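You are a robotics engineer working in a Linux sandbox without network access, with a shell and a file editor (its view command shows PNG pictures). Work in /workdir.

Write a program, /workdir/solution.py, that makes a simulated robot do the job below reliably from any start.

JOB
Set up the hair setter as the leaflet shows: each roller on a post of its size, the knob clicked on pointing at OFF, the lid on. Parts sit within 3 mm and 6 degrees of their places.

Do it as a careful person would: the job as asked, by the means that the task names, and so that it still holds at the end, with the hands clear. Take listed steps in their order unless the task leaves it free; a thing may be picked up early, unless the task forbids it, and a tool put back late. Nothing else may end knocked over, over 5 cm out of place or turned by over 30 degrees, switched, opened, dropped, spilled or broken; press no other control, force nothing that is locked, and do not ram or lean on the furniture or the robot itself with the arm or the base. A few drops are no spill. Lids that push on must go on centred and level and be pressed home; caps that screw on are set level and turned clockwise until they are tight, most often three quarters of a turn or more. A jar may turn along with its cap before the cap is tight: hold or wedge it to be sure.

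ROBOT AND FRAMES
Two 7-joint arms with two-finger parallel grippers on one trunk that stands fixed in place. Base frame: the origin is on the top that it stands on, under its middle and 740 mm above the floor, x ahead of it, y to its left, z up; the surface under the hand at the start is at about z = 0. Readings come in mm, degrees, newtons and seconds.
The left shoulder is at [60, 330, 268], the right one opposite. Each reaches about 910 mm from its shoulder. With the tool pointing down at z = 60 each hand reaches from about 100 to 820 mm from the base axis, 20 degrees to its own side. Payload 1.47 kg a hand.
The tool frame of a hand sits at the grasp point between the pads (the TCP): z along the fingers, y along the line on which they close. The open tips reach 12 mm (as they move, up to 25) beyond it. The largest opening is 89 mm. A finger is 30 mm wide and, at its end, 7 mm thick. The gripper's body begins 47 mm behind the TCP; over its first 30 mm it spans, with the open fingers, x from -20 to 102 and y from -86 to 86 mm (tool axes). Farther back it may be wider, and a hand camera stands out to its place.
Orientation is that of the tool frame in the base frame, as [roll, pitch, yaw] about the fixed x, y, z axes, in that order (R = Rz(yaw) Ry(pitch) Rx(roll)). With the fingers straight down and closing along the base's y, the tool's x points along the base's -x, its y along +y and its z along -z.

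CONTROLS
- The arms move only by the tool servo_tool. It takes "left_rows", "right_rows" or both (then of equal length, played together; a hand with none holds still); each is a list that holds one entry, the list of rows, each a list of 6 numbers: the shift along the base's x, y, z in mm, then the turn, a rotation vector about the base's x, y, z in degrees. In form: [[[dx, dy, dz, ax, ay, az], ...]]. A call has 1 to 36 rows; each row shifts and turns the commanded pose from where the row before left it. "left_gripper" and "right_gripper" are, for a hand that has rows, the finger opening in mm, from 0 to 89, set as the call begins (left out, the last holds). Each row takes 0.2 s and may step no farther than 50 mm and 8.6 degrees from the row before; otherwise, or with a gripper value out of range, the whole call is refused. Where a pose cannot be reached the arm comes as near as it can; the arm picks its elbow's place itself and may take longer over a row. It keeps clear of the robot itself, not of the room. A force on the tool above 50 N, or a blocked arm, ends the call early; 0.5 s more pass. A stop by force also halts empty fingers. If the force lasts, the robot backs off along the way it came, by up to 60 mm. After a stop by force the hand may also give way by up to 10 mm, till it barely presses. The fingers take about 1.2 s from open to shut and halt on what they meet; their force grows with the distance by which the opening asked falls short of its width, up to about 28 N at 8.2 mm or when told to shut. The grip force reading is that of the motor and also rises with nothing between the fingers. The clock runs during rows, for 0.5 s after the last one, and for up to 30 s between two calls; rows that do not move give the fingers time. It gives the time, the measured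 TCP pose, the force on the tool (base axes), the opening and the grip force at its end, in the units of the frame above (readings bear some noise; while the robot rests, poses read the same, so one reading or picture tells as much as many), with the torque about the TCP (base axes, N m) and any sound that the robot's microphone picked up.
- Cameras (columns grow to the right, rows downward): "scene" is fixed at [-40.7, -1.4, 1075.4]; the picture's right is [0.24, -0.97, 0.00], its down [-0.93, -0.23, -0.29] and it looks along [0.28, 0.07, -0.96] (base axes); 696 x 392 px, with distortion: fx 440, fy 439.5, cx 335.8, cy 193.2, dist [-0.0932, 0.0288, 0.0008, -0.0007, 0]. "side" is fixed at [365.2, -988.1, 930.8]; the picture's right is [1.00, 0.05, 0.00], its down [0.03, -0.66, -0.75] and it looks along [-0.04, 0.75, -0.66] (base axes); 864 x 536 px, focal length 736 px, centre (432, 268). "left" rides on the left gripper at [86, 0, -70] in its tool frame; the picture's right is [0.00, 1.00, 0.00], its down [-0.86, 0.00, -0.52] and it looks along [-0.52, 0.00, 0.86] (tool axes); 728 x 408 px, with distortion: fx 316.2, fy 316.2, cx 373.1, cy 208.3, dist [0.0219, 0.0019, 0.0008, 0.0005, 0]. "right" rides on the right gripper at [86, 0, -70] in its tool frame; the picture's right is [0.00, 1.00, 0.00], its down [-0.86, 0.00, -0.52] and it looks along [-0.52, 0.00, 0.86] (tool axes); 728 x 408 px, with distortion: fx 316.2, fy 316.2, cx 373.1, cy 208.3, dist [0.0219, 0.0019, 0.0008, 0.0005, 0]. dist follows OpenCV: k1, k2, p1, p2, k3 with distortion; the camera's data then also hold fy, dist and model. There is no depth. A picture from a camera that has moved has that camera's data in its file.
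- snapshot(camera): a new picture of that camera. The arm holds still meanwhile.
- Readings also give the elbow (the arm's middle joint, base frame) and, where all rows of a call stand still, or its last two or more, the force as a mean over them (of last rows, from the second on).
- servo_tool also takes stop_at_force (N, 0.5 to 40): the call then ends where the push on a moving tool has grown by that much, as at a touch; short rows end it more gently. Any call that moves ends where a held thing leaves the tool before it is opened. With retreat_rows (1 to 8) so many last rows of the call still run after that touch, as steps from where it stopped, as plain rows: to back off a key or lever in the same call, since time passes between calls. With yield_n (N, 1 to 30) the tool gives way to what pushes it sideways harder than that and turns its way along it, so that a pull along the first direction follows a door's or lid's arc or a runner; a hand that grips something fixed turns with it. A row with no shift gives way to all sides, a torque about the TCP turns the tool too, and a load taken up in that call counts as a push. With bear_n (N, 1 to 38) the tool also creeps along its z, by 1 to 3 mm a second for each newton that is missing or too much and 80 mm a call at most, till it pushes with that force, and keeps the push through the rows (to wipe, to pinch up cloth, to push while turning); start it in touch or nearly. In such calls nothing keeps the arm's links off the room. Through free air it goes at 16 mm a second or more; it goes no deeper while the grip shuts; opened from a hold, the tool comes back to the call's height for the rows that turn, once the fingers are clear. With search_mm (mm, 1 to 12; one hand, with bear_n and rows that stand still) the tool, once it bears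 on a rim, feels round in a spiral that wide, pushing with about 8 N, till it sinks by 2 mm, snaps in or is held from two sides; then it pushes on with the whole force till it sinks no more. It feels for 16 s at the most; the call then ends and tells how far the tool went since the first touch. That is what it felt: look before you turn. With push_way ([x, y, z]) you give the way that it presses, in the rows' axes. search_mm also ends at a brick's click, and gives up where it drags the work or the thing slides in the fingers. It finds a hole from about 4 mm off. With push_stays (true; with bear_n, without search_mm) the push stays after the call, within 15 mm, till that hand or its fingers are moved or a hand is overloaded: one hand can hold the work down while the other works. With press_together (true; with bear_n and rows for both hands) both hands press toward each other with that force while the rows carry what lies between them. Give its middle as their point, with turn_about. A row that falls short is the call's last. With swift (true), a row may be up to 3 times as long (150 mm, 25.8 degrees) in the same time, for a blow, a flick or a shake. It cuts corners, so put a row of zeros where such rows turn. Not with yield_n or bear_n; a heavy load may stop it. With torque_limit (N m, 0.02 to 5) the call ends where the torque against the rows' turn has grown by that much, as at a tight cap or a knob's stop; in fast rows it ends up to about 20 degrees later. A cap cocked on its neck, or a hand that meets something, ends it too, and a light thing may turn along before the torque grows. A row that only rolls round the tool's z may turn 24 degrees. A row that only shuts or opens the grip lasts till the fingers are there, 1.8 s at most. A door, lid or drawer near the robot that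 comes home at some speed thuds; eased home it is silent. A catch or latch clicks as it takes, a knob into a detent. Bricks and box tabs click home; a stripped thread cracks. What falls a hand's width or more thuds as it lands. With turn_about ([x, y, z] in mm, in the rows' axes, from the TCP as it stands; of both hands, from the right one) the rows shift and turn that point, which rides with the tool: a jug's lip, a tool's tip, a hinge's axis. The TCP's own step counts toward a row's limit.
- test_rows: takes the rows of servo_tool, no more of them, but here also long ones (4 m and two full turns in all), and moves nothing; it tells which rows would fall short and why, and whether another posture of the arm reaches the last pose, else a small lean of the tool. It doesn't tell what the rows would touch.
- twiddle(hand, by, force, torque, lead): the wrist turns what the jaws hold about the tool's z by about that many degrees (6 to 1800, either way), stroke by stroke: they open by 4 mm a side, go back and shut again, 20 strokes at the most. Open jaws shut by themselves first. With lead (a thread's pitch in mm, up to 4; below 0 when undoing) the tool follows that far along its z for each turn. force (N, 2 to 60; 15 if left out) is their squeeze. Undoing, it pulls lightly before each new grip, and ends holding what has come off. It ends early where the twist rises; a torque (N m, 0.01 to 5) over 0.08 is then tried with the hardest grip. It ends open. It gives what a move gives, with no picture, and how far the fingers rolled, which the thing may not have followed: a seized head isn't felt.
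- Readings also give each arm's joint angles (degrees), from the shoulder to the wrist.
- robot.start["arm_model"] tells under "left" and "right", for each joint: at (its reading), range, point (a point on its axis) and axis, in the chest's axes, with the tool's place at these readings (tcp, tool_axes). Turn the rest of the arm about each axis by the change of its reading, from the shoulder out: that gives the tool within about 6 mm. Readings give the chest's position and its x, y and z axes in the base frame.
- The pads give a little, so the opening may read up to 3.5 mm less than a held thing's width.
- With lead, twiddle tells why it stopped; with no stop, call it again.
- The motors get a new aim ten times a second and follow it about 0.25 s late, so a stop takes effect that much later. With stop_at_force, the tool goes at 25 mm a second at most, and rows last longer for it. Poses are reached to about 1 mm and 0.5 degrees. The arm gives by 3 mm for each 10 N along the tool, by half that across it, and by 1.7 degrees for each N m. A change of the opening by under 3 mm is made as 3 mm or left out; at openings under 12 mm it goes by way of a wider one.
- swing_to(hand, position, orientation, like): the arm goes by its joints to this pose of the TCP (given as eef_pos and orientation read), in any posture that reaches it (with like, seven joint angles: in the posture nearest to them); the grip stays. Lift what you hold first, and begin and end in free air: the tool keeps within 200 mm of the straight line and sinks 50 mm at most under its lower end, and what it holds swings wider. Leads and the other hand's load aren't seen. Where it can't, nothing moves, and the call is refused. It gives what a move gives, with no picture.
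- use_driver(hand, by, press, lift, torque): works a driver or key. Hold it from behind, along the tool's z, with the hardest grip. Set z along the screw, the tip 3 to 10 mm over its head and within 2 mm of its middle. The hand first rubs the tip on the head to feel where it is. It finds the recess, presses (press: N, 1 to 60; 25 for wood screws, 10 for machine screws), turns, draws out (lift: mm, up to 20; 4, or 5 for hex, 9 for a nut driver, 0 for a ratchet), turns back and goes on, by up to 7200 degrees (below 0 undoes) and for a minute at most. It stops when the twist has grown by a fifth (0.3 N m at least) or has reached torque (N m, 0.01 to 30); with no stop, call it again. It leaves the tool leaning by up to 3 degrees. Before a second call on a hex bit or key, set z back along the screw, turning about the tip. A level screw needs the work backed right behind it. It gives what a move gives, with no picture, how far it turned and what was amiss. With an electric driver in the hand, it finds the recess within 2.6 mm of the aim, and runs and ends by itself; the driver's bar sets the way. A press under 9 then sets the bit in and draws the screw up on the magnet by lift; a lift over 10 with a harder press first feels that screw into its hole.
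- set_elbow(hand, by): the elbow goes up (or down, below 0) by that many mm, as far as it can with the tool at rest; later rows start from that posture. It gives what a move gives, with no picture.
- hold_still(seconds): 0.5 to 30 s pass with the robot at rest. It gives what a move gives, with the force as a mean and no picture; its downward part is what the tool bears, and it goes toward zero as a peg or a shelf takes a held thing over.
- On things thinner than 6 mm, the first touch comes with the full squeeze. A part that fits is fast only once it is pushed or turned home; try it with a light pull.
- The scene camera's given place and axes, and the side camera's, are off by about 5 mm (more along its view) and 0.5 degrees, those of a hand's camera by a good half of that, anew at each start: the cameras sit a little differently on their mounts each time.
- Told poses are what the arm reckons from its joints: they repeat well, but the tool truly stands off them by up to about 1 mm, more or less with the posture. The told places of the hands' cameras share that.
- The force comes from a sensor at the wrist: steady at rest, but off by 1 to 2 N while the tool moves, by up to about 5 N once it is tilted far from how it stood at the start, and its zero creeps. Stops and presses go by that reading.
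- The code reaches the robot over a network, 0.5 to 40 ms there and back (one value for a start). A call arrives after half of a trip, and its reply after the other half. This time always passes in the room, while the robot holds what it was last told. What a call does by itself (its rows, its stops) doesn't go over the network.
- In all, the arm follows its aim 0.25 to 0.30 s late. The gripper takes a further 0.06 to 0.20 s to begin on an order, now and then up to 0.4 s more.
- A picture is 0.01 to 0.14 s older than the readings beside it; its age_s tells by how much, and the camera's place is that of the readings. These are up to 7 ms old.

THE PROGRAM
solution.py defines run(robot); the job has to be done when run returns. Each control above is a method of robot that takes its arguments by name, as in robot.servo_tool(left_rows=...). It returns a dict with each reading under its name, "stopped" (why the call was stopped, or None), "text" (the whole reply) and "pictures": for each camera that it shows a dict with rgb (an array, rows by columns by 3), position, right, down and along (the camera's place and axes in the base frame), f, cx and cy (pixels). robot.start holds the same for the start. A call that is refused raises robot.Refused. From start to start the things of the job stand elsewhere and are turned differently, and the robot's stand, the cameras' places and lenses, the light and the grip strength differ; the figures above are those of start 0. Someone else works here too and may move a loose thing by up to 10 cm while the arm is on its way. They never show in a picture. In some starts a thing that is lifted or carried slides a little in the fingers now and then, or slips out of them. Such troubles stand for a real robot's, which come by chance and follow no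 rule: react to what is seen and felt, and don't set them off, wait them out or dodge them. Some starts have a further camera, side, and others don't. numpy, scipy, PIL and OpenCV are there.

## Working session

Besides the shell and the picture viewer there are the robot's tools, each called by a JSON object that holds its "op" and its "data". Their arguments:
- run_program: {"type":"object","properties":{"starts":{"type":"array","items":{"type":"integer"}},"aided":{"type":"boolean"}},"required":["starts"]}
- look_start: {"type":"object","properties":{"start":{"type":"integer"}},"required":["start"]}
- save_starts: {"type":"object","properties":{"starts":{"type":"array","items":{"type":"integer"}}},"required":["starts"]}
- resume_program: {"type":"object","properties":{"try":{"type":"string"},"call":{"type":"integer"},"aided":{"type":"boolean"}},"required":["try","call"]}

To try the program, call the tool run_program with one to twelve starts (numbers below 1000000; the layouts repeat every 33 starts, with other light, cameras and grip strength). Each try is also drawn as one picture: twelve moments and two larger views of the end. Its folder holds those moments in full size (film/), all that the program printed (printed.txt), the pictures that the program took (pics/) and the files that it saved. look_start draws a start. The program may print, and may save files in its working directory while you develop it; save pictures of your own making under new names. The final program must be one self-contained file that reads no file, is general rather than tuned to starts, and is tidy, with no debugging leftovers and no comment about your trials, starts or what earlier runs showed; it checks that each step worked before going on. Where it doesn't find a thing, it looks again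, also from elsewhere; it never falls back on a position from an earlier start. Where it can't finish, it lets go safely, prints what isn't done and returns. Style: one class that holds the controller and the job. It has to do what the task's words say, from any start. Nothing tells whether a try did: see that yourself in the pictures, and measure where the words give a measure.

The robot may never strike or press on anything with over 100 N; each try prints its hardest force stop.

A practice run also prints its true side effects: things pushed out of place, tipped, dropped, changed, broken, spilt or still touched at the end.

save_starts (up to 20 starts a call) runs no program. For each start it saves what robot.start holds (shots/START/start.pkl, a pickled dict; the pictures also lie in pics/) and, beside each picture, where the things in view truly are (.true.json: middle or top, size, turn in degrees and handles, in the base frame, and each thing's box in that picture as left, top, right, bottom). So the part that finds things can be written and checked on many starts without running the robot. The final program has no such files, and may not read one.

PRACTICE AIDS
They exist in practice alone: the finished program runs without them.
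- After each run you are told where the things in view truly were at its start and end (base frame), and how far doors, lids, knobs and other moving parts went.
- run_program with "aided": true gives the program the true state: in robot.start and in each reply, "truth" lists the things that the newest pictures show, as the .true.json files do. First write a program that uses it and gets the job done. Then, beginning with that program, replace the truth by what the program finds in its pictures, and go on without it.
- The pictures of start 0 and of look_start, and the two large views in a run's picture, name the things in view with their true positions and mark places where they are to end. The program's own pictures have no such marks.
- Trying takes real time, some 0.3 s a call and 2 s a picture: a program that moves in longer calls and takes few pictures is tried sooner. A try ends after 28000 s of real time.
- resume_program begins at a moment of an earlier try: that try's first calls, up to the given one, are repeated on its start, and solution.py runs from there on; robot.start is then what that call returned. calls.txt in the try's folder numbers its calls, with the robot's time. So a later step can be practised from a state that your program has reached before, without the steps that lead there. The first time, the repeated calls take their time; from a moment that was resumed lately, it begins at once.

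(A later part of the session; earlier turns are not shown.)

```bash
cd /workdir; sed -n 1,480p src/f_job.py
```

```text
# ---------------------------------------------------------------- the job

CAMERA_IN_TOOL = make_pose([85.5, 0, -70.5], rot('y', -31) @ rot('z', 90))
LOOKOUTS = ((300, 250), (300, -250), (400, 90), (400, -90), (280, 480), (280, -480))
UNKNOWN_ROOM = [solid(np.eye(4), (0, 900), (-900, 900), (0, 110)), solid(np.eye(4), (520, 900), (-900, 900), (0, 280))]
NAMES = {'knob': 'knob', 'holder': 'clip holder', 'lid': 'lid', **{kind: kind + ' roller' for kind in ROLLERS}}


class HairSetterJob:
    """Holds what is known of the table, moves the arms and works through the leaflet."""

    def __init__(self, robot):
        self.robot, self.state = robot, robot.start
        self.tool_in_camera = {hand: np.linalg.inv(camera_pose(robot.start['pictures'][hand])) @ self.tool(hand)
                               for hand in HANDS}
        self.mounts, self.tones = {}, {}
        self.room, self.table, self.setter = UNKNOWN_ROOM, None, None
        self.things, self.load, self.clicked = [], None, False
        self.way, self.shunned = None, []

    # ------------------------------------------------------------ readings and moves

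    def call(self, control, **arguments):
        """Uses a control, keeps its readings and tells why it was stopped, if it was."""
        self.state = getattr(self.robot, control)(**arguments)
        load = self.load
        if load and not self.grips(load.hand, load.width):
            self.load = None
            raise RuntimeError(f'the {NAMES[load.kind]} has left the fingers')
        return self.state['stopped']

    def tool(self, hand):
        axes = Rotation.from_euler('xyz', self.state[hand + '_orientation'], degrees=True).as_matrix()
        return make_pose(self.state[hand + '_eef_pos'], axes)

    def joints(self, hand):
        return np.array(self.state[hand + '_joint angles']) * joint_signs(hand)

    def opening(self, hand):
        return self.state[hand + '_opening']

    def grips(self, hand, width):
        return abs(self.opening(hand) - width + 1) < 4

    def heard_snap(self):
        return any(line.startswith('heard') and 'snap' in line for line in self.state['text'].splitlines())

    def rows(self, hand, goals):
        rows = []
        for start, goal in zip([self.tool(hand), *goals], goals):
            step = step_between(start, goal)
            count = int(max(length(step[:3]) / 35, length(step[3:]) / 8)) + 1
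            rows += [(step / count).tolist()] * count
        return rows

    def move(self, hand, goals, rest=0, opening=None, **limits):
        """Goes in straight lines through the tool poses, then rests for so many rows. Only limits may stop it."""
        arguments = {hand + '_rows': [self.rows(hand, goals) + [[0.] * 6] * rest]}
        if opening is not None:
            arguments[hand + '_gripper'] = float(opening)
        if self.call('servo_tool', **arguments, **limits) and not limits:
            raise RuntimeError('a move was stopped')

    def set_fingers(self, hand, opening):
        if abs(self.opening(hand) - opening) > 1:
            self.move(hand, [], rest=2, opening=opening)

    def travel(self, hand, goal):
        """Swings the arm to a posture, round all that is known. Tells whether there was a way."""
        spheres = hand_spheres(self.opening(hand))
        if self.load and self.load.hand == hand:
            outline = carry(self.load.held, thing_outline(self.load.kind))
            spheres = np.r_[spheres, np.c_[outline, np.ones(len(outline))]]
        task = self.space(hand), spheres, self.joints(hand), goal
        legs = route(*task, (40, 22)) or route(*task, (22, 16))
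        for joints in legs or []:
            if swing_time(self.joints(hand), joints) > .01:
                tool = link_poses(hand, joints)[7]
                angles = Rotation.from_matrix(tool[:3, :3]).as_euler('xyz', degrees=True)
                if self.call('swing_to', hand=hand, position=tool[:3, 3].tolist(), orientation=angles.tolist(),
                             like=(joints * joint_signs(hand)).tolist()):
                    raise RuntimeError('the arm was stopped on its way')
        return legs is not None

    def park(self, hand):
        return swing_time(self.joints(hand), PARKED) < .1 or self.travel(hand, PARKED)

    def hover(self, way, opening=None):
        """Brings the hand to the upper end of a way, with the other arm parked."""
        self.way = way
        self.park(other_hand(way.hand))
        if opening is not None:
            self.set_fingers(way.hand, opening)
        if not self.travel(way.hand, way.joints):
            raise RuntimeError('the arm has no free way')
        self.move(way.hand, way.path[-1:], rest=1)

    def adopt(self, path, opening, but=None):
        """Makes a corrected path that of the present way, if the hand has room on it and the arm reaches."""
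        hand = self.way.hand
        space = self.space(hand, but)
        trail, kept_up = follow(hand, space.joints[None], path[::-1])
        clear = (kept_up.all() and np.min(arm_gaps(space, link_poses(hand, trail))) > 4
                 and sphere_gaps(path, hand_spheres(opening), space.solids + TRUNK).min() > -.5)
        if clear and 'fall short' in self.robot.test_rows(**{hand + '_rows': [self.rows(hand, path[(7, 4, 0),])]})['text']:
            raise RuntimeError('the arm does not reach')
        if clear:
            self.way.path = path
        return clear

    def back_off(self):
        """Goes up along what is left of the present way."""
        if self.way:
            above = [pose for pose in self.way.path[(3, 4, 7),] if pose[2, 3] > self.tool(self.way.hand)[2, 3] + 8]
            if above:
                self.move(self.way.hand, above, rest=1)

    # ------------------------------------------------------------ what stands where

    def thing_solids(self, but=None):
        return [body for thing in self.things if thing is not but for body in thing_solids(thing)]

    def screens(self, but=None):
        """The setter and all things except that one."""
        return ([] if self.setter is None else setter_solids(self.setter)) + self.thing_solids(but)

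    def space(self, hand, but=None, other_parked=False):
        """What planning needs to know for one arm."""
        other = other_hand(hand)
        links = link_poses(other, PARKED if other_parked else self.joints(other))
        middles, radii = body_spheres(other, links)
        fingers = carry(links[7], [[0, 30, -15], [0, -30, -15]])
        shunned = [way.joints for way in self.shunned if way.hand == hand]
        return Record(hand=hand, joints=self.joints(hand), solids=SURFACE + self.room + self.screens(but),
                      other_arm=(np.r_[middles, fingers], np.r_[radii, 45, 45]),
                      toll=3 * swing_time(self.joints(other), PARKED) + 5 * len(shunned), shunned=shunned)

    def spaces(self, but=None):
        return [self.space(hand, but, other_parked=True) for hand in HANDS]

    def neighbours(self, thing, reach):
        """The things within reach of a thing, the nearest first."""
        def apart(other):
            return length(middle_of(other)[:2] - middle_of(thing)[:2])
        return sorted((other for other in self.things if other is not thing and apart(other) < reach), key=apart)

    def has_fallen(self, thing):
        """Whether a thing stands neither on the table nor at a place of its kind."""
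        at_place = any(length((self.setter @ place - thing.pose)[:2, 3]) < 9 for place in places(thing.kind))
        return lean_of(thing.pose) > 25 or thing.pose[2, 3] > 20 and not at_place

    def home(self, kind, place):
        return levelled(self.setter @ places(kind)[place])

    def open_places(self, kind):
        taken = {thing.place for thing in self.things if thing.kind == kind}
        return [place for place in range(PARTS[kind].count) if place not in taken]

    def targets(self, kind):
        return [self.home(kind, place) for place in self.open_places(kind)]

    def resting_poses(self, thing, lean):
        """Poses, upright or lying, on free parts of the table; none of them is much like the thing's present one."""
        points = ground((180, 520), (-640, 641), 20, 25).reshape(-1, 3)
        size = np.hypot(*LID_HALF) if thing.kind == 'lid' else 35
        room = distance(points, self.room + self.screens(thing) + TRUNK, size + 110) - size
        differs = (length((points - thing.pose[:3, 3])[:, :2]) > 70) | (abs(lean - lean_of(thing.pose)) > 25)
        free = (room > 8) & on_top(self.table, points, size + 60) & differs
        worth, chosen = room - .12 * length(points - [340, 0, 25]), []
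        while free.any() and len(chosen) < 5:
            chosen.append(points[free][worth[free].argmax()])
            free &= length(points - chosen[-1]) > 150
        return [leaning_pose(thing.kind, point[:2], lean, yaw)
                for point in chosen for yaw in (YAWS[::6] if lean else [0])]

    # ------------------------------------------------------------ looking

    def look(self, hand):
        """A picture of the hand's camera, in which the arms and their load are hidden."""
        view = make_view(self.robot.snapshot(camera=hand)['pictures'][hand])
        view.tool, view.opening = view.pose @ self.tool_in_camera[hand], self.opening(hand)
        view.pose = view.pose @ self.mounts.get(hand, np.eye(4))
        for arm in HANDS:
            spheres = hand_spheres(self.opening(arm))
            hide_spheres(view, arm_spheres(arm, link_poses(arm, self.joints(arm))), ARM_SPHERES[:, 4] + 8)
            hide_spheres(view, carry(self.tool(arm), spheres[:, :3]), spheres[:, 3] + (1.5 if arm == hand else 10))
        if self.load:
            pose = self.tool(self.load.hand) @ self.load.held
            view = without(view, thing_solids(Record(kind=self.load.kind, pose=pose))[:1], 2)
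        if hand not in self.tones:
            self.tones[hand] = table_tone(view)
        sort_colours(view, self.tones[hand])
        return view

    def look_down(self, x, y):
        """Two pictures from high over a point, with the fingers open and nearly shut; none if there is no way."""
        hand, camera = HANDS[y < 0], make_pose([x, y, 620], rot('z', 90) @ DOWN)
        if self.load and self.load.hand == hand:
            return [self.look(hand)]
        options = postures(hand, camera @ np.linalg.inv(CAMERA_IN_TOOL))[0][:2]
        if not any(self.travel(hand, joints) for joints in options):
            if self.load or not (self.park(other_hand(hand)) and any(self.travel(hand, joints) for joints in options)):
                return []
        views = []
        for opening in (89, 16):
            self.move(hand, [], rest=2, opening=opening)
            views.append(self.look(hand))
        if hand not in self.mounts:
            self.calibrate(hand, views)
        return views

    def calibrate(self, hand, views):
        """Finds how the camera truly sits on its mount, from where it sees the fingers."""
        told, bare = views[0].pose, [unmasked(view) for view in views]
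        guesses = [search_level(bare, shifted(told, UP * z), finger_shape, [], 11, 0) for z in range(-12, 13, 3)]
        fit = best_fit(fit_shape(bare, guess, finger_shape, [], (6, 6, 6, .2, .2, .4)) for guess in guesses)
        self.mounts[hand] = np.linalg.inv(fit.pose) @ told
        for view in views:
            view.pose = view.pose @ self.mounts[hand]

    def survey(self):
        """Looks the table over, from more and more places while something is missing."""
        views = []
        for number, lookout in enumerate(LOOKOUTS):
            fresh = self.look_down(*lookout)
            views += [without(view, TRUNK[:-1], 4) for view in fresh]
            if number and fresh and self.take_stock(views):
                return
        if self.setter is None:
            raise RuntimeError('the setter is not to be seen')

    def take_stock(self, views):
        """Finds the room, the setter and the things. Tells whether all are there."""
        if self.load:
            return self.locate_setter(views)
        if self.setter is None:
            self.table = find_table(views)
        leaflet = find_leaflet(views, self.table)
        views = [without(view, leaflet, 0) for view in views]
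        if not self.locate_setter(views):
            return False
        self.room = wall_solids(self.table) + (leaflet or UNKNOWN_ROOM[1:])
        self.things = [thing for thing in self.things if thing.place is not None and not self.has_gone(views, thing)]
        found = find_things(views, self.table, self.screens(), self.missing())
        unsure = [thing for thing in found if self.doubts(thing)]
        self.things += [thing for thing in found if not self.doubts(thing)]
        unsure = [thing for thing in unsure if not self.examine(thing.kind, thing.pose[:3, 3])]
        for kind in ORDER:
            while self.missing()[kind] and self.find_stray(views, kind):
                pass
        for thing in unsure:
            if self.missing()[thing.kind] and distance(carry(thing.pose, [10 * UP]), self.thing_solids())[0] > 8:
                self.things.append(thing)
        return leaflet and not any(self.missing().values())

    def doubts(self, thing):
        """Whether, after a setback, a thing that seems to stand needs a closer look."""
        return thing.kind != 'lid' and any(not thing.sure or length((way.path[0] - thing.pose)[:2, 3]) < 25
                                           for way in self.shunned)

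    def find_stray(self, views, kind):
        """Looks for a thing that doesn't stand on the table: at its places, then anywhere. Tells if it found one."""
        known = self.screens() if PARTS[kind].colour == 'brown' else self.thing_solids()
        rest = [without(view, known, 4) for view in views]
        for pose in self.targets(kind):
            if shows_at(rest if kind in ROLLERS else views, kind, pose):
                self.things.append(Record(kind=kind, pose=pose, place=None))
                return True
        spots = [colour_spot(rest, kind, self.table)] + [self.home(kind, 0)[:3, 3]] * bool(self.shunned)
        return any(self.examine(kind, spot) for spot in spots if spot is not None and kind != 'lid')

    def examine(self, kind, spot):
        """Adds the thing of this kind that is near a spot, however it lies. Tells whether there is one."""
        views = self.look_round(spot)
        known = self.thing_solids() + ([plate_solid(self.setter)] if PARTS[kind].colour == 'brown' else [])
        spot = colour_spot([without(view, known, 4) for view in views], kind, self.table, spot) if views else None
        if spot is None or not is_sound(fit := fit_fallen(views, kind, spot, self.screens() + TRUNK)):
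            return False
        self.things.append(Record(kind=kind, pose=fit.pose, place=None))
        return True

    def look_round(self, spot):
        """Slanting pictures of a spot from near by, from up to three sides."""
        hand = HANDS[int(spot[1] < 0)]
        self.park(other_hand(hand))
        self.set_fingers(hand, 89)
        tools = make_pose([*spot[:2], 185], rot('z', YAWS[::2]) @ DOWN) @ make_pose([90 - .7 * spot[2], 0, 0])
        options = [(yaw, joints) for yaw, tool in zip(YAWS[::2], tools) for joints in postures(hand, tool)[0][:1]]
        views = []
        while options and len(views) < 3:
            options.sort(key=lambda option: swing_time(self.joints(hand), option[1]))
            yaw, joints = options.pop(0)
            if self.travel(hand, joints):
                views.append(self.look(hand))
                options = [option for option in options if abs(wrap(option[0] - yaw, 180)) > 45]
        return views

    def missing(self):
        return {kind: PARTS[kind].count - sum(thing.kind == kind for thing in self.things) for kind in ORDER}

    def has_gone(self, views, thing):
        """Whether the views show that a roller or the holder is no longer where it was."""
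        covered = any(other.kind == 'lid' and other.pose[2, 3] > 20 for other in self.things)
        share = colour_share(views, thing.kind, thing.pose, self.screens(thing) + TRUNK)
        return PARTS[thing.kind].colour != 'brown' and not covered and share is not None and share < .1

    def locate_setter(self, views):
        guesses = [find_setter(views, self.table)] + ([] if self.setter is None else [self.setter])
        return any(self.fit_setter(view, guess) for guess in guesses
                   for view in sorted(views, key=lambda view: length((view.pose - guess)[:3, 3])))

    def fit_setter(self, view, guess):
        """Corrects the setter's pose, and those of the things on it. Tells whether it stands near the guess."""
        def screens(pose):
            placed = [Record(kind=thing.kind, pose=pose @ places(thing.kind)[thing.place])
                      for thing in self.things if thing.place is not None and thing.kind != 'lid']
            return setter_solids(pose)[1:] + [body for thing in placed for body in thing_solids(thing)]
        guess = make_pose(guess[:3, 3] * [1, 1, 0], rot('z', yaw_of(guess)))
        guess = search_level([view], guess, setter_shape, screens(guess), 9, 3)
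        fit = fit_shape([view], guess, setter_shape, screens(guess), (2, 2, 1, .3, .3, 1))
        if not is_sound(fit) or fit.doubt[:2].max() > 1:
            return False
        self.setter = fit.pose
        for thing in self.things:
            if thing.place is not None:
                thing.pose = self.home(thing.kind, thing.place)
        return True

    def inspect(self, hand, thing):
        """Corrects the poses of a loose thing and its neighbours."""
        view = self.look(hand)
        fit = fit_either_way([view], thing.kind, thing.pose, self.screens(thing) + TRUNK)
        if not is_sound(fit):
            raise RuntimeError(f'a {NAMES[thing.kind]} is not where it was')
        thing.pose = fit.pose
        for other in [other for other in self.neighbours(thing, 230) if other.place is None]:
            fit = fit_thing([view], other.kind, other.pose, self.screens(other) + TRUNK)
            if is_sound(fit, .75) and fit.doubt[:2].max() < .5:
                other.pose = fit.pose
            elif self.has_gone([view], other) and not self.shunned:
                raise RuntimeError(f'a {NAMES[other.kind]} is not where it was')

    def align(self, hand):
        """Corrects the poses of the setter and of the load in the fingers."""
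        view = self.look(hand)
        fit = fit_held(view, self.load.kind, self.load.held)
        if is_sound(fit):
            self.load.held = np.linalg.inv(view.tool) @ fit.pose
        if not self.fit_setter(view, self.setter):
            raise RuntimeError('the setter is not where it was')

    def confirm(self, hand, thing):
        """Checks that a thing sits at its place. If not, it counts as loose again."""
        view = self.look(hand)
        if not self.fit_setter(view, self.setter):
            raise RuntimeError('the setter is not where it was')
        fit = fit_thing([view], thing.kind, thing.pose, self.screens(thing)[1:], (2, 2, 3, 1, 1, 4))
        off = step_between(thing.pose, fit.pose)
        limits = {'lid': (2.5, 3, 1.6, 3), 'knob': (2.5, 4, 4, 3.5)}.get(thing.kind, (3.5, 6, 4, 181))
        if is_sound(fit) and all(length(part) < limit for part, limit in zip(np.split(off, (2, 3, 5)), limits)):
            return True
        thing.pose, thing.place = fit.pose if is_sound(fit) else thing.pose, None
        return False

    # ------------------------------------------------------------ taking and putting

    def detours(self, things):
        """Plans that leave one of the things better placed: upright, or lying where it can be stood up, or free."""
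        in_the_way = [other for thing in things for other in self.neighbours(thing, 110)
                      if other.place is None or other.kind != 'knob' and self.has_fallen(thing)]
        for thing in things + in_the_way:
            spaces, upright, lean = self.spaces(thing), self.resting_poses(thing, 0), lean_of(thing.pose)

            def standing_up(stage):
                return plan_transfer(spaces, stage, end_grips(stage), upright, 1)
            if lean < 115:
                yield standing_up(thing)
            grip_sets = [*end_grips(thing)] * (lean >= 115) + [*side_grips(thing)] * (30 < lean < 150)
            lying = self.resting_poses(thing, 90)
            while plan := plan_transfer(spaces, thing, grip_sets, lying, 1):
                if standing_up(Record(kind=thing.kind, pose=plan.target)):
                    yield plan
                lying = [pose for pose in lying if pose is not plan.target]

    def choose(self, kind):
        """Plans which thing to take, and how. Also tells whether it goes straight home."""
        plan = next(filter(None, self.detours([thing for thing in self.things if self.has_fallen(thing)])), None)
        if plan:
            return plan, False
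        loose = [thing for thing in self.things if thing.kind == kind and thing.place is None]
        if not loose:
            raise RuntimeError(f'a {NAMES[kind]} is not to be seen')
        standing = [thing for thing in loose if not self.has_fallen(thing)]
        plan = cheapest(plan_transfer(self.spaces(thing), thing, end_grips(thing), self.targets(kind), PARTS[kind].period)
                        for thing in standing)
        if plan:
            return plan, True
        plan = next(filter(None, self.detours(standing)), None)
        if plan:
            return plan, False
        raise RuntimeError(f'there is no way to bring a {NAMES[kind]} home')

    def fetch(self, kind):
        """Takes the thing that is next, and lifts it."""
        for _ in range(4):
            plan, direct = self.choose(kind)
            thing, way, hand, wide = plan.thing, plan.way, plan.way.hand, plan.width + TAKE_PLAY
            planned, path = thing.pose, way.path
            self.hover(way, wide)
            self.inspect(hand, thing)
            if (length(step_between(planned, thing.pose)[3:]) < 10
                    and self.adopt(axis_change(planned, thing.pose) @ path, wide, thing)):
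                break
        else:
            raise RuntimeError(f'the fingers have no room round a {NAMES[thing.kind]}')
        self.move(hand, way.path[(7, 4, 3),], rest=1)
        self.inspect(hand, thing)
        if thing.pose[:3, 2] @ planned[:3, 2] < .9:
            raise RuntimeError(f'a {NAMES[thing.kind]} lies the other way round')
        way.path = axis_change(planned, thing.pose) @ path
        self.move(hand, way.path[(3, 0),], stop_at_force=4)
        if length((self.tool(hand) - way.path[0])[:3, 3]) > 3:
            raise RuntimeError('the fingers have met something')
        self.set_fingers(hand, plan.width - 10)
        if not self.grips(hand, plan.width):
            self.set_fingers(hand, wide)
            raise RuntimeError(f'the fingers have missed the {NAMES[thing.kind]}')
        into_tool = np.linalg.inv(self.tool(hand))
        centred = shifted(into_tool @ thing.pose, [0, -(into_tool @ way.path[0])[1, 3], 0])
        self.load = Record(hand=hand, kind=thing.kind, width=plan.width, held=centred, pose=thing.pose,
                           detour=[] if direct else [plan.target])
        self.things = [other for other in self.things if other is not thing]
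        self.clicked &= thing.kind != 'knob'
        self.back_off()

    def let_go(self, pose, place=None):
        """Opens the fingers round the load, which has this pose, and goes up."""
        load, self.load = self.load, None
        self.things.append(Record(kind=load.kind, pose=pose, place=place))
        self.set_fingers(load.hand, load.width + PUT_PLAY)
        self.back_off()

    def deliver(self):
        """Brings the load home. Tells whether it sits there."""
        hand, kind = self.load.hand, self.load.kind
        part = PARTS[kind]
        near = part.entry - part.seat + 20
        for attempt in range(4):
            plan = plan_put(self.space(hand), self.load, self.targets(kind), part.period)
            if not plan:
                break
            place = self.open_places(kind)[plan.index]

            def goal():
                return self.home(kind, place) @ plan.turn @ np.linalg.inv(self.load.held)
            self.hover(plan.way)
            self.align(hand)
            if not self.adopt(way_out(goal(), plan.way.path[-1, 2, 3], False), self.load.width + PUT_PLAY):
                continue
            self.move(hand, [plan.way.path[-1], shifted(goal(), UP * near)], rest=1)
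            self.align(hand)
            seated = self.seat(hand, goal(), near, feel=attempt > 0)
            plan.way.path = way_out(self.tool(hand), plan.way.path[-1, 2, 3], False)
            if seated:
                self.let_go(self.home(kind, place), place)
                return self.confirm(hand, self.things[-1])
            self.back_off()
        self.set_down()
        return False

    def seat(self, hand, goal, near, feel):
        """Lowers the load into its place: till it touches, then yielding, then feeling round. Tells if it is in."""
        part = PARTS[self.load.kind]
        half_way = (part.entry - part.seat) / 2

        def short():
            self.clicked |= self.load.kind == 'knob' and self.heard_snap()
            return self.tool(hand)[2, 3] - goal[2, 3]
        self.move(hand, [shifted(goal, UP * (near - 6)), shifted(goal, UP * -4)], stop_at_force=5)
        if short() > 1.5:
```

```bash
cd /workdir; sed -n 480,600p src/f_job.py; cat src/a_geom.py
```

```text
        if short() > 1.5:
            self.move(hand, [shifted(self.tool(hand), UP * (-4 - short()))], stop_at_force=9, yield_n=2)
        if short() > half_way and feel:
            self.move(hand, [], rest=5, bear_n=10, search_mm=5, push_way=[0, 0, -1])
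        return short() < half_way

    def set_down(self):
        """Puts the load on a free part of the table, or else back where it was."""
        load = self.load
        for targets in (load.detour, self.resting_poses(load, 0), [load.pose]):
            plan = plan_put(self.space(load.hand), load, targets, 1)
            if plan:
                self.hover(plan.way)
                if not self.adopt(plan.way.path, load.width + PUT_PLAY):
                    continue
                self.move(load.hand, [plan.way.path[3]])
                self.move(load.hand, [shifted(plan.way.path[0], UP * -5)], stop_at_force=3)
                self.let_go(unrolled(targets[plan.index] @ plan.turn))
                return
        raise RuntimeError(f'there is no room to set the {NAMES[load.kind]} down')

    def click_knob(self):
        """Presses the knob home with the shut fingers, once it is seen to point at OFF. Tells whether it clicked."""
        knob = next(thing for thing in self.things if thing.kind == 'knob')
        plan = plan_press(self.spaces(knob), knob.pose)
        if not plan:
            raise RuntimeError('no hand reaches the knob')
        way, hand, local_path = plan.way, plan.way.hand, np.linalg.inv(knob.pose) @ plan.way.path
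        self.hover(way, 0)
        self.move(hand, [way.path[3]], rest=1)
        if self.confirm(hand, knob):
            way.path = knob.pose @ local_path
            self.move(hand, [way.path[2], shifted(way.path[0], UP * -4)], stop_at_force=4)
            for force in (22, 38):
                if not self.heard_snap():
                    self.move(hand, [], rest=12, bear_n=force, yield_n=3, push_way=[0, 0, -1])
            self.clicked = self.heard_snap()
        self.back_off()
        return self.clicked

    # ------------------------------------------------------------ the leaflet

    def steps_left(self):
        return [kind for kind in ORDER if self.open_places(kind) or kind == 'knob' and not self.clicked]

    def step(self):
        """Does what comes next. Tells whether that brought the job on."""
        if not self.load:
            kind = self.steps_left()[0]
            if not self.open_places(kind):
                return self.click_knob()
            self.fetch(kind)
        if self.load.detour:
            self.set_down()
            return False
        return self.deliver()

    def work(self):
        for hand in HANDS:
            self.move(hand, [shifted(self.tool(hand), UP * (420 - self.tool(hand)[2, 3]))])
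        surveyed, setbacks = False, 0
        for _ in range(80):
            if not self.steps_left() or setbacks > 15:
                break
            setbacks += 1
            try:
                if not surveyed:
                    self.back_off()
                    self.way = None
                    self.survey()
                    surveyed = not self.load
                if self.step():
                    setbacks, self.shunned = 0, []
            except (RuntimeError, self.robot.Refused) as trouble:
                print(f'Looking again: {trouble}.')
                surveyed = False
                self.shunned += [self.way] if self.way else []
        self.finish()

    def finish(self):
        """Leaves the hands empty and clear, and tells what isn't done."""
        try:
            self.back_off()
            if self.load:
                self.set_down()
            for hand in HANDS:
                self.park(hand)
        except (RuntimeError, self.robot.Refused) as trouble:
            print(f'The hands are not clear: {trouble}.')
        for kind in self.steps_left():
            count = len(self.open_places(kind))
            print(f'Not done: {count} x {NAMES[kind]} not in place.' if count else 'Not done: the knob has not clicked.')


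def run(robot):
    HairSetterJob(robot).work()
"""Sets up the hair setter in the leaflet's order: large, medium and small rollers, knob, clip holder, lid.

Lengths are in mm and angles in degrees. A pose is a 4 x 4 matrix. A thing's frame lies in the middle of its
underside, with z up along its axis. The setter's frame lies on the table under the middle of its hot plate, with x
toward the knob's end and y toward the large posts.
"""
from itertools import product
from types import SimpleNamespace as Record

import cv2
import numpy as np
from scipy.spatial.transform import Rotation

# ---------------------------------------------------------------- geometry

UP = np.array([0., 0, 1])


def rot(axis, degrees):
    """Rotation matrices about 'x', 'y' or 'z'."""
    angle = np.radians(np.asarray(degrees, float))
    i, j = {'x': (1, 2), 'y': (2, 0), 'z': (0, 1)}[axis]
    m = np.broadcast_to(np.eye(3), angle.shape + (3, 3)).copy()
    m[..., i, i] = m[..., j, j] = np.cos(angle)
    m[..., j, i] = np.sin(angle)
    m[..., i, j] = -np.sin(angle)
    return m


def make_pose(place=(0, 0, 0), axes=np.eye(3)):
    place = np.asarray(place, float)
    pose = np.zeros(np.broadcast_shapes(place.shape[:-1], axes.shape[:-2]) + (4, 4))
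    pose[..., :3, :3], pose[..., :3, 3], pose[..., 3, 3] = axes, place, 1
    return pose


def shifted(pose, by):
    return make_pose(by) @ pose


def nudged(pose, step):
    """The pose after a shift and a turn about its origin (six numbers), both in the outer axes."""
    return make_pose(pose[:3, 3] + step[:3], Rotation.from_rotvec(step[3:], degrees=True).as_matrix() @ pose[:3, :3])


def carry(pose, points):
    """Points (n x 3) of the pose's frame, in the outer frame."""
    return np.asarray(points, float) @ np.swapaxes(pose[..., :3, :3], -1, -2) + pose[..., None, :3, 3]


def step_between(start, goal):
    """Shift and rotation vector, in the outer axes, that lead from one pose to another."""
    turn = Rotation.from_matrix(goal[..., :3, :3] @ np.swapaxes(start[..., :3, :3], -1, -2))
    return np.concatenate([goal[..., :3, 3] - start[..., :3, 3], turn.as_rotvec(degrees=True)], -1)


def axis_change(start, goal):
    """The least motion that brings one pose's origin and z axis onto those of another, nearby pose."""
    turn = Rotation.from_rotvec(np.cross(start[:3, 2], goal[:3, 2])).as_matrix()
    return make_pose(goal[:3, 3], turn) @ make_pose(-start[:3, 3])


def length(vectors):
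    return np.linalg.norm(vectors, axis=-1)


def unit(vectors):
    return vectors / np.maximum(length(vectors), 1e-9)[..., None]


def wrap(degrees, period=360):
    return (degrees + period / 2) % period - period / 2


def yaw_of(pose):
    return np.degrees(np.arctan2(pose[1, 0], pose[0, 0]))


def lean_of(pose):
    return float(np.degrees(np.arccos(np.clip(pose[2, 2], -1, 1))))


def levelled(pose):
    return make_pose(pose[:3, 3], rot('z', yaw_of(pose)))


def unrolled(pose):
    """A lying thing's pose, turned about its axis till x points down. Other poses stay as they are."""
    if abs(pose[2, 2]) > .9:
        return pose
    return pose @ make_pose(axes=rot('z', np.degrees(np.arctan2(-pose[2, 1], -pose[2, 0]))))


def circle(radius, z, count, x=0., y=0.):
    angle = np.arange(count) * 2 * np.pi / count
    return np.stack([x + radius * np.cos(angle), y + radius * np.sin(angle), np.full(count, float(z))], 1)


def solid(pose, x, y, z, radius=0.):
    """An upright prism in the pose's frame: the box with these ranges, widened all round by the radius."""
    low, high = np.array([np.broadcast_to(v, 2) for v in (x, y, z)], float).T
    return Record(pose=pose @ make_pose((low + high) / 2), half=(high - low) / 2, radius=radius)


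def distance(points, solids, limit=90.):
    """Signed distance from each point to the nearest solid, up to the limit."""
    flat = points.reshape(-1, 3)
    nearest = np.full(len(flat), limit)
    low, high = flat.min(0) - limit, flat.max(0) + limit
    for body in solids:
        axes, middle = body.pose[:3, :3], body.pose[:3, 3]
        extent = np.abs(axes) @ (body.half + [body.radius, body.radius, 0])
        if (middle + extent < low).any() or (middle - extent > high).any():
            continue
        x, y, z = (np.abs((flat - middle) @ axes) - body.half).T
        side = np.hypot(np.maximum(x, 0), np.maximum(y, 0)) + np.minimum(np.maximum(x, y), 0) - body.radius
        whole = np.hypot(np.maximum(side, 0), np.maximum(z, 0)) + np.minimum(np.maximum(side, z), 0)
        nearest = np.minimum(nearest, whole)
    return nearest.reshape(points.shape[:-1])


# ---------------------------------------------------------------- the robot's build

HANDS = ('left', 'right')
SIDE = {'left': 1, 'right': -1}
JOINT_LOW = np.array([-175., -116, -175, -3, -175, -95, -175])
JOINT_HIGH = np.array([175., 118, 175, 181, 175, 178, 175])
LINKS = np.array([[0, 0, 0], [0, 0, 0], [0, 0, 293], [52.5, 0, 0], [-77.5, 0, 342.5], [0, 0, 0], [-76, 0, 97]])
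FLANGE_TO_TOOL = make_pose([0, 0, 149.85], rot('z', 180))
DOWN = rot('x', 180)

# Spheres round the right arm (the left is its mirror image): link, x, y, z, radius.
ARM_SPHERES = np.array([
    (0, 0, 0, -60, 50), (0, 0, 0, 0, 55), (0, 0, 70, 0, 56),
    (1, 0, 72, 55, 54), (1, 0, 70, 112, 56), (1, 0, 10, 108, 52), (1, 0, 0, 165, 48),
    (2, 0, 0, -80, 48), (2, 25, 12, -35, 52), (2, 52, 20, 0, 50), (2, 52, -25, 0, 48), (2, 52, -68, 0, 50),
    (3, -40, -75, 38, 44), (3, -77, -62, 78, 50), (3, -77, -5, 85, 52), (3, -77, 0, 135, 48), (3, -77, 0, 180, 48),
    (4, 0, -35, -125, 42), (4, 0, -62, -80, 36), (4, 0, -60, -35, 38), (4, 0, -50, 0, 44),
    (5, 0, 10, 0, 48), (5, -38, 0, 10, 48), (5, -76, 0, -10, 46), (5, -76, 0, 35, 44), (5, -76, 0, 80, 46)], float)
ARM_LINK = ARM_SPHERES[:, 0].astype(int)

# What is fixed: the top under the robot, the arms' columns with their feet, and the mast with its foot,
# bracket and head.
SURFACE = [solid(np.eye(4), (-2000, 2000), (-2000, 2000), (-100, 0))]
TRUNK = [solid(np.eye(4), 60, y, z, radius) for y in (330, -330) for z, radius in (((0, 12), 64), ((0, 230), 48))] + [
    solid(np.eye(4), -10, 0, (0, 50), 48), solid(np.eye(4), (-120, 73), (-27, 27), (84, 105)),
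    solid(np.eye(4), -8, 0, (0, 90), 38), solid(make_pose([-4, 0, 104], rot('y', -11)), 0, 0, (0, 660), 20),
    solid(np.eye(4), (-210, -60), (-110, 110), (670, 870))]


def other_hand(hand):
    return HANDS[hand == 'left']


def shoulder(hand):
    return np.array([60., 330 * SIDE[hand], 268])


def joint_signs(hand):
    """Turns readings into angles about +z and +y of each link, and back."""
    return np.where(np.arange(7) % 2, 1., -SIDE[hand])


def link_poses(hand, joints):
    """Poses of the seven links and of the tool."""
    joints = np.asarray(joints, float)
    pose, poses = make_pose(shoulder(hand)), []
    for k in range(7):
        pose = pose @ make_pose(LINKS[k], rot('zy'[k % 2], joints[..., k]))
        poses.append(pose)
    return np.stack(poses + [pose @ FLANGE_TO_TOOL], -3)


def postures(hand, tool):
    """Elbow-up joint angles that reach a tool pose, and how far each swings the elbow aside, the least first."""
    upper, fore = LINKS[2] + LINKS[3], LINKS[4]
    q7 = np.arange(-170., 171)
    link6 = tool @ np.linalg.inv(make_pose(LINKS[6], rot('z', q7)) @ FLANGE_TO_TOOL)
    wrist = link6[:, :3, 3] - shoulder(hand)
    bend = (length(wrist) ** 2 - upper @ upper - fore @ fore) / (2 * length(upper) * length(fore))
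    q4 = np.degrees(np.arccos(np.clip(bend, -.99, .99)) + np.arctan2(upper[0], upper[2]) - np.arctan2(fore[0], fore[2]))
    elbow_turn = rot('y', q4)
    span = unit(upper + elbow_turn @ fore)
    hinge = np.broadcast_to([0., 1, 0], span.shape)
    triangle = np.stack([span, hinge, np.cross(span, hinge)], -1)
    forearm = np.einsum('nij,ni->nj', triangle, elbow_turn[:, :, 2])
    # The arm's triangle turns about the line from shoulder to wrist till the forearm is square to the wrist's hinge.
    line, wrist_hinge = unit(wrist), link6[:, :3, 1]
    along = (wrist_hinge * line).sum(1)
    across = wrist_hinge - along[:, None] * line
    cos = -forearm[:, 0] * along / (forearm[:, 2] * np.maximum(length(across), 1e-9))
    sideways = np.cross(line, unit(across))
    sin = np.sqrt(np.clip(1 - cos ** 2, 0, 1)) * np.sign(sideways[:, 2])
    outward = cos[:, None] * unit(across) + sin[:, None] * sideways
    link3 = np.stack([line, np.cross(outward, line), outward], -1) @ triangle.transpose(0, 2, 1)
    rest = (link3 @ elbow_turn).transpose(0, 2, 1) @ link6[:, :3, :3]
    way = np.where(link3[:, 2, 0] < 0, 1, -1)
    q1, q2, q3, q5, q6 = np.degrees([
        np.arctan2(way * link3[:, 1, 2], way * link3[:, 0, 2]), way * np.arccos(np.clip(link3[:, 2, 2], -1, 1)),
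        np.arctan2(way * link3[:, 2, 1], -way * link3[:, 2, 0]), np.arctan2(-rest[:, 0, 1], rest[:, 1, 1]),
        np.arctan2(-rest[:, 2, 0], rest[:, 2, 2])])
    joints = np.stack([q1, q2, q3, q4, q5, q6, q7], 1)
    aside = np.degrees(np.arccos(np.clip(outward[:, 2] / np.maximum(length(line[:, :2]), 1e-9), -1, 1)))
    good = (np.abs(bend) < .97) & (np.abs(cos) < 1) & (aside < 65) & (np.abs(q5) < 110) & (q6 > 12) & in_range(joints)
    kept = []
    for k in sorted(np.flatnonzero(good), key=lambda k: aside[k]):
        if all(abs(q7[k] - q7[other]) > 11 for other in kept):
            kept.append(k)
    return joints[kept[:9]], aside[kept[:9]]


def in_range(joints, margin=4):
    return ((joints > JOINT_LOW + margin) & (joints < JOINT_HIGH - margin)).all(-1)


def follow(hand, joints, tools):
    """The postures that lead from each of these postures along the tool poses, and whether they keep up."""
    trail, kept_up = [], True
    for tool in tools:
        for _ in range(3):
            links = link_poses(hand, joints)
            axes = np.stack([links[:, k, :3, 2 - k % 2] for k in range(7)], 1)
            lever = links[:, 7:, :3, 3] - links[:, :7, :3, 3]
            jacobian = np.concatenate([np.radians(np.cross(axes, lever)), axes], -1)
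            error = step_between(links[:, 7], tool)
            gram = jacobian.transpose(0, 2, 1) @ jacobian + 1e-3 * np.eye(6)
            joints = joints + (jacobian @ np.linalg.solve(gram, error[..., None]))[..., 0]
        kept_up = kept_up & (length(error) < .5) & in_range(joints, 2.5) & (joints[:, 3] > 35)
        trail.append(joints)
    return np.stack(trail, 1), kept_up


def tip_reach(opening):
    """How far the finger tips stand out beyond the TCP."""
    return np.sqrt(55 ** 2 - (opening / 2 - 9) ** 2) - 30


def hand_spheres(opening):
    """Spheres (x, y, z, radius) round the fingers, the gripper's body and the camera, in the tool's frame."""
    tip, half = tip_reach(opening), opening / 2
    finger = [(x, half + 3.5, tip - z, 4) for x in (-11.5, -4, 4, 11.5) for z in (4, 11, 19, 28, 38)]
    finger += [(x, half + 9, tip - z, 5.5) for x in (-5, 5) for z in (16, 24, 33, 44)]
    finger += [(0, half + y, tip - z, radius) for y, z, radius in ((8, 52, 15), (24, 62, 13), (38, 73, 13))]
    body = [(x, y, -62, 20) for x in (-6, 16) for y in (-35, -12, 12, 35)]
    body += [(3, y, z, 44) for y in (-16, 16) for z in (-97, -135)]
    body += [(-43, 0, -101, 30), (92, 0, -82, 25), (58, 0, -108, 16)]
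    return np.array(finger + [(x, -y, z, radius) for x, y, z, radius in finger] + body)


def arm_spheres(hand, links):
    """Middles of the spheres round an arm whose links have these poses."""
    local = ARM_SPHERES[:, None, 1:4] * [1, -SIDE[hand], 1]
    return carry(links[..., ARM_LINK, :, :], local)[..., 0, :]


def gap_between(middles, radii, other_middles, other_radii):
    """The least gap between two sets of spheres."""
    gaps = length(middles[..., :, None, :] - other_middles[..., None, :, :]) - radii[:, None] - other_radii
    return gaps.min((-1, -2))
```

```bash
cd /workdir; cat src/b_things.py; cat dv.py; cat tmp/d5.py; cat dbg_tail.py; cat tmp/cfg.py; cat tl.py; cat trouble.py
```

```text
# ---------------------------------------------------------------- the hair setter's build

DECK, RIM, RING_TOP, SHAFT_TOP, POST_TOP = 42., 49., 51., 54., 92.
BODY_LOW, BODY_HIGH, ROUNDING = (-103.5, -86., 3.), (178.5, 86., DECK), 8.
PLATE_HALF, RIM_HALF, WALL = (91.9, 67.9), (99.6, 75.7), 2.4
POST_COLUMNS = (-69., -23., 23., 69.)
SHAFT, DIAL_RADIUS = (139., -40.), 23.
RING, RING_RADII = (139., 40.), (25.7, 29.)
LID_HALF, LID_TOP = (97., 73.), 71.7
ROLLERS = ('large', 'medium', 'small')
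ORDER = ROLLERS + ('knob', 'holder', 'lid')

# radius and height: of the round part that is gripped; depth: how far the finger tips go below its top;
# seat, entry: heights of its underside when it is home, and where it first meets its place;
# period: the turn after which it looks the same (a roller does after any).
PARTS = {
    'large': Record(count=4, colour='purple', radius=16., height=62., depth=20, seat=DECK, entry=POST_TOP,
                    period=1, row=44., post=9.5, post_flat=7.2),
    'medium': Record(count=4, colour='pink', radius=13., height=62., depth=20, seat=DECK, entry=POST_TOP,
                     period=1, row=-3., post=7., post_flat=4.9),
    'small': Record(count=4, colour='teal', radius=10.5, height=62., depth=20, seat=DECK, entry=POST_TOP,
                    period=1, row=-45., post=5., post_flat=2.6),
    'knob': Record(count=1, colour='brown', radius=15., height=18., depth=13, seat=DECK + 2, entry=SHAFT_TOP,
                   period=360),
    'holder': Record(count=1, colour='yellow', radius=25., height=42., depth=20, seat=DECK, entry=RING_TOP, period=360),
    'lid': Record(count=1, colour='brown', radius=14., height=95., depth=18, seat=DECK, entry=RIM, period=180)}

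# Bright stripes that tell how a thing is turned, the knob's pointer and the tops of the clips: their height, their
# width, and x, y and direction of each.
STRIPES = {'knob': (18.3, 3.5, [(8, 0, 0)]),
           'holder': (40, 1.7, [(-.6, -14.7, 14), (2.2, -10.8, -14), (-2.6, -7, 16), (-1.8, -3.4, -13), (2.2, -.1, 12),
                                (-2, 3.6, -11), (-2, 7, 11), (2.4, 10.8, -7), (-1, 14.3, 6)])}


def places(kind):
    """Where things of this kind belong, in the setter's frame. The knob's x axis is its pointer."""
    part = PARTS[kind]
    if kind in ROLLERS:
        return [make_pose([x, part.row, part.seat]) for x in POST_COLUMNS]
    middle = {'knob': SHAFT, 'holder': RING, 'lid': (0, 0)}[kind]
    return [make_pose([*middle, part.seat], rot('z', 90 if kind == 'knob' else 0))]


def middle_of(thing):
    return carry(thing.pose, [UP * PARTS[thing.kind].height / 2])[0]


def flipped(kind):
    """The pose, in a thing's own frame, at which it fills the same room with its ends swapped."""
    return make_pose(UP * PARTS[kind].height, DOWN)


def leaning_pose(kind, middle, lean, yaw):
    """The pose of a thing that leans so far toward the yaw. If its middle has no z, it rests on the table."""
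    part = PARTS[kind]
    middle = [*middle, part.radius if lean == 90 else part.height / 2][:3]
    return make_pose(middle, rot('z', yaw) @ rot('y', lean)) @ make_pose(-UP * part.height / 2)


def setter_solids(pose):
    x, y = RIM_HALF
    solids = [solid(pose, (-96, 173), (-78, 78), (0, DECK), 8), solid(pose, *SHAFT, (0, SHAFT_TOP), 3),
              solid(pose, *RING, (0, RING_TOP - 2), RING_RADII[1])]
    solids += [solid(pose, (s * x, s * (x + 3))[::s], (-y - 3, y + 3), (0, RIM)) for s in (1, -1)]
    solids += [solid(pose, (-x, x), (s * y, s * (y + 3))[::s], (0, RIM)) for s in (1, -1)]
    return solids + [solid(pose, column, PARTS[kind].row, (0, POST_TOP - 1), PARTS[kind].post)
                     for kind in ROLLERS for column in POST_COLUMNS]


def plate_solid(pose):
    """The brown plate with its posts."""
    return solid(pose, (-PLATE_HALF[0], PLATE_HALF[0]), (-PLATE_HALF[1], PLATE_HALF[1]), (DECK, POST_TOP))


def thing_solids(thing):
    part = PARTS[thing.kind]
    solids = [solid(thing.pose, 0, 0, (0, part.height), part.radius)]
    if thing.kind == 'lid':
        solids.append(solid(thing.pose, (-LID_HALF[0], LID_HALF[0]), (-LID_HALF[1], LID_HALF[1]), (0, LID_TOP)))
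    return solids


def finger_solids(tool, opening):
    tip, half = tip_reach(opening) - 1, opening / 2
    return [solid(tool, (-x, x), (s * (half + .5), s * (half + y))[::s], (tip - 55, tip - z))
            for s in (1, -1) for x, y, z in ((16, 7.5, 0), (9, 14.5, 10))]


def thing_outline(kind):
    part = PARTS[kind]
    if kind == 'lid':
        return np.concatenate([rectangle(*LID_HALF, z, 16, 0)[0] for z in (0, LID_TOP / 2, LID_TOP)])
    return np.concatenate([circle(part.radius, z, 10) for z in (0, part.height / 2, part.height)])


def rectangle(half_x, half_y, z, spacing, inset=3):
    """Points along a rectangle's sides, and their outward normals."""
    points, normals = [], []
    for turn, (out, along) in zip((0, 90, 180, 270), ((half_x, half_y), (half_y, half_x)) * 2):
        run = np.linspace(inset - along, along - inset, int(2 * along / spacing) + 1)
        points.append(np.stack([np.full_like(run, out), run, np.full_like(run, z)], 1) @ rot('z', turn).T)
        normals.append(np.tile(rot('z', turn)[:, 0], (len(run), 1)))
    return np.concatenate(points), np.concatenate(normals)


def leaflet_solids(pose):
    """The leaflet's frame lies in the middle of its lower edge, with x toward its back."""
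    return [solid(pose @ make_pose([-8, 0, 0], rot('y', 29)), (0, 50), (-222, 222), (0, 318)),
            solid(pose, (120, 200), (-222, 222), (0, 220))]


def wall_solids(table):
    """Walls stand behind the table and to its left."""
    depth, width, _ = table.half
    return [solid(table.pose, (depth, depth + 200), (-2000, 2000), (0, 1500)),
            solid(table.pose, (-2000, 2000), (width + 40, width + 200), (0, 1500))]


from core import *
import core,pickle
from mont import mont
np.set_printoptions(precision=2,suppress=True,linewidth=200)
def tpose(t):
    R=rot('z',t['yaw']); c=np.array(t['centre'],float); c[2]=t['foot_top_z'][0]
    P=make_pose(c,R)
    return P@make_pose([-36,0,0]) if 'base' in t['name'] else P
KIND={'large roller':'large','medium roller':'medium','small roller':'small','clip holder':'holder','setter lid':'lid','heat knob':'knob'}
def overlay(v,items,z=2,box=None,gain=1.4):
    im=cv2.resize(np.clip(v.rgb[:,:,::-1]*gain,0,255).astype(np.uint8),None,fx=z,fy=z,interpolation=cv2.INTER_CUBIC); al=[]
    for pose,shape,screens in items:
        e=shape(v,carry(np.linalg.inv(pose),[v.pose[:3,3]])[0]); P=carry(pose,e[:,:3]); ok=in_sight(v,P,screens); uv=project(v,P)
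        ok&=sample(v.free,uv)>.99
        for p in uv[ok]: cv2.circle(im,tuple(((p+.5)*z*16-8).astype(int)),14,(0,0,255),-1,cv2.LINE_AA,4); al.append(p)
    if box is not None and al:
        c=((np.min(al,0)+np.max(al,0))/2*z).astype(int); x=int(np.clip(c[0]-box[0]//2,0,im.shape[1]-box[0])); y=int(np.clip(c[1]-box[1]//2,0,im.shape[0]-box[1])); im=im[y:y+box[1],x:x+box[0]]
    return im
CAM=make_pose([86,0,-70],Rotation.from_matrix(np.array([[0,1,0],[-0.8572,0,-0.515],[-0.515,0,0.8572]]).T).as_matrix())
from logs import log
class Replay:
    """rebuilds the views of a logged run"""
    def __init__(s,L): s.start=L[0][2]
    def snapshot(s,camera): return s.pic
def replay(d,keep=None):
    L=log(d); r=Replay(L); j=HairSetterJob(r); out=[]; tr=L[0][2].get('truth')
    for i,(n,a,v,_) in enumerate(L):
        tr=v.get('truth',tr)
        if n=='snapshot' and keep is not None and i not in keep and len(out)>=4: continue
        if n=='snapshot': r.pic=v; w=j.look(a['camera']); w.i=i; w.camera=a['camera']; w.truth=tr; w.state=j.state; out.append(w)
        elif 'left_eef_pos' in v: j.state=v
    return L,out,j
def resid(v,pose,shape,screens,z=4,box=(130,170),gain=1.6):
    e=shape(v,carry(np.linalg.inv(pose),[v.pose[:3,3]])[0]); P=carry(pose,e[:,:3]); ok=in_sight(v,P,screens)&(sample(v.free,project(v,P))>.99); e=e[ok]; uv=project(v,P[ok])
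    c=((uv.min(0)+uv.max(0))/2-np.array(box)/2).astype(int).clip(0,[728-box[0],408-box[1]])
    im=cv2.resize(np.clip(v.rgb[c[1]:c[1]+box[1],c[0]:c[0]+box[0],::-1]*gain,0,255).astype(np.uint8),None,fx=z,fy=z,interpolation=cv2.INTER_CUBIC)
    d,_=edge_responses(unmasked(v),pose,lambda *a:e,[],3)
    for p,r in zip(uv,d):
        o=(r.argmax()-6)/2; col=(255,255,255) if r.max()<.15 else (0,255,0) if abs(o)<1 else (0,0,255) if o>0 else (255,100,0)
        cv2.circle(im,tuple(((p-c+.5)*z*16-8).astype(int)),24,col,-1,cv2.LINE_AA,4)
    return im
def rawlog(d): return pickle.load(open(f'/workdir/runs/{d}/log.pkl','rb'))
def at(L,idx,load=None):
    """job as it was at the last note before idx[0], and the views at the given log indices"""
    r=Replay(L); j=HairSetterJob(r); out=[]; tr=L[0][2].get('truth')
    first=next(a['job'] for n,a,v,_ in L if n=='note' and a['tag']=='step')
    for i,(n,a,v,_) in enumerate(L[:max(idx)+1]):
        tr=v.get('truth',tr)
        if n=='note' and 'job' in a and (i<=min(idx) or load=='follow'):
            vars(j).update(pickle.loads(pickle.dumps(a['job']))); j.mounts=j.mounts or first['mounts']; j.tones=first['tones']
        if 'left_eef_pos' in v: j.state=v
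        if i in idx:
            h=a['camera']; p=dict(v['pictures'][h]); p['rgb']=cv2.imdecode(p['rgb'],1); r.pic={'pictures':{h:p}}
            w=j.look(h); w.i=i; w.camera=h; w.truth=tr; w.state=j.state; out.append(w)
    return j,out
def snaps(L,a=0,b=10**9): return [i for i,e in enumerate(L) if e[0]=='snapshot' and a<=i<b]
def job_at(d,idx):
    L=rawlog(d); j=HairSetterJob(Replay(L))
    for i,(n,a,v,_) in enumerate(L[:idx+1]):
        if n=='note' and 'job' in a: vars(j).update(a['job'])
        if 'left_eef_pos' in v: j.state=v
    return j
import sys,time; sys.path.insert(0,'/workdir')
from dv import *
for d,i,k in (('017_start3',700,'small'),('017_start10',828,'small')):
    j=job_at(d,i)
    for _ in range(12):
        if not any(map(j.has_fallen,j.things)): break
        t=time.time(); p,direct=j.choose(k); print(d,round(time.time()-t),direct,p.thing.kind,p.thing.place,p.way.hand,p.width,round(p.cost),p.target[:3,3],p.target[:3,2],p.way.path[0,:3,2])
        if direct: break
        p.thing.pose=p.target; p.thing.place=None
import sys as _sys, copy as _cp, traceback as _tb
class Dbg(HairSetterJob):
    extra=()
    def step(s):
        s.robot.note('step',job=_cp.deepcopy({k:v for k,v in vars(s).items() if k not in('robot','state')}))
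        n=sum(t.place is not None for t in s.things)
        if n in s.extra and not s.load: s.extra=[e for e in s.extra if e!=n]; raise RuntimeError('forced')
        r=super().step()
        if not r: print('  step without progress',len(s.robot.log),s.steps_left()[:1])
        return r
    def survey(s):
        if s.setter is not None: print('  survey at',len(s.robot.log),s.state['t'])
        s.robot.note('survey',job=_cp.deepcopy({k:v for k,v in vars(s).items() if k not in('robot','state')}))
        super().survey()
def _wrap(robot):
    global is_sound
    old=is_sound
    def is_sound(fit,*a):
        f=_sys._getframe(1); loc=f.f_locals
        kind=getattr(loc.get('other') or loc.get('thing'),'kind',None)
        if not getattr(fit,'noted',0): robot.note('fit',where=f.f_code.co_name,kind=kind,main=loc.get('other') is loc.get('thing'),**vars(fit))
        fit.noted=1
        return old(fit,*a)
def run(robot):
    robot=Rec(robot); _wrap(robot); j=Dbg(robot)
    try: j.work()
    except Exception: print(_tb.format_exc()[-900:])
    print('t',j.state['t'],'real',round(_tm.time()-robot.t0)); robot.save()
Drop.drops={'small':'B','knob':'B','holder':'B','lid':'B'}
class Skip(Drop):
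    skip=()
    def steps_left(s): return [k for k in super().steps_left() if k not in s.skip]
    def finish(s):
        if s.steps_left() and not s.load: print('  GAVE UP',s.steps_left()[0],len(s.robot.log)); s.skip+=(s.steps_left()[0],); s.back_off(); s.way=None; s.shunned=[]; s.lifted=True; s.work()
        else: super().finish()
    lifted=False
    def move(s,hand,goals,*a,**k):
        if s.lifted and _sys._getframe(1).f_code.co_name=='work': return
        super().move(hand,goals,*a,**k)
    def missing(s): return {k:0 if k in s.skip else n for k,n in super().missing().items()}
Dbg=Skip
_print=print; _last=[None,0]
def print(*a):
    t=' '.join(map(str,a))
    if 'survey at' in t or 'without progress' in t: return
    if t!=_last[0]: _print(t)
    _last[0]=t
"""tl.py run kind from to: timeline of a fallen thing"""
from an import *
d,kind,a0,a1=sys.argv[1],sys.argv[2],int(sys.argv[3]),int(sys.argv[4])
L=rawlog(d); j=HairSetterJob(Replay(L)); tr=[]
def mid(P): return carry(P,[UP*PARTS[kind].height/2])[0]
def desc(P): return f'{mid(P).round(1)} lean {lean_of(P):.0f} to {np.degrees(np.arctan2(P[1,2],P[0,2])):.0f}'
def tru(p):
    c=[t for t in tr if KIND.get(t['name'])==kind]
    if not c: return '-'
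    t=min(c,key=lambda t:length(np.array(t['centre'])-p)); return f"true {t['centre']} tilt {t['tilt']} yaw {t['yaw']}"
for i,(n,a,v,_) in enumerate(L[:a1]):
    tr=v.get('truth',tr)
    if 'left_eef_pos' in v: j.state=v
    if i<a0: continue
    if n=='note' and a['tag']=='fit' and (a['where'] in('examine','fit_fallen','align') or a['where']=='inspect' and L[i-1][0]=='snapshot'):
        print(i,'  ',a['where'],'%.2f'%a['share'],a['count'],desc(a['pose']),tru(mid(a['pose'])))
    if 'refused' in v: print(i,v)
    if n=='servo_tool' and 'refused' not in v:
        for h in HANDS:
            if h+'_rows' in a and (h+'_gripper' in a and j.tool(h)[2,3]<150 or v['stopped']):
                T=j.tool(h); print(i,h[0],a.get(h+'_gripper',(v['stopped'] or '')[28:50]),j.opening(h),T[:3,3],'z',T[:3,2],np.round(v[h+'_wrist_force']),tru(T[:3,3]))
from an import *
for d in sys.argv[1:]:
    L=rawlog(d); j=HairSetterJob(Replay(L)); prev={}; 
    for i,(n,a,v,_) in enumerate(L):
        if 'left_eef_pos' not in v: continue
        j.state=v
        if v.get('stopped') and 'as much as was asked' not in v['stopped']: print(d,i,v['stopped'][:150],[l for l in v['text'].split('\n') if l.startswith('heard')])
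        if 'truth' not in v: continue
        for h in HANDS:
            if v[h+'_grip_force']>10 and j.opening(h)>15:
                T=j.tool(h); t=min([t for t in v['truth'] if t['name'] in KIND],key=lambda t:length(np.array(t['centre'])+[0,0,20]-T[:3,3]))
                r=np.r_[(np.array(t['centre'])-T[:3,3])@T[:3,:3],t['tilt'],wrap(t['yaw']-yaw_of(T))]
                if h in prev and length(r[:3]-prev[h][:3])>2.2: print(d,i,n,'slide',t['name'],prev[h].round(1),r.round(1),T[2,3])
                prev[h]=r
            else: prev.pop(h,0)
```

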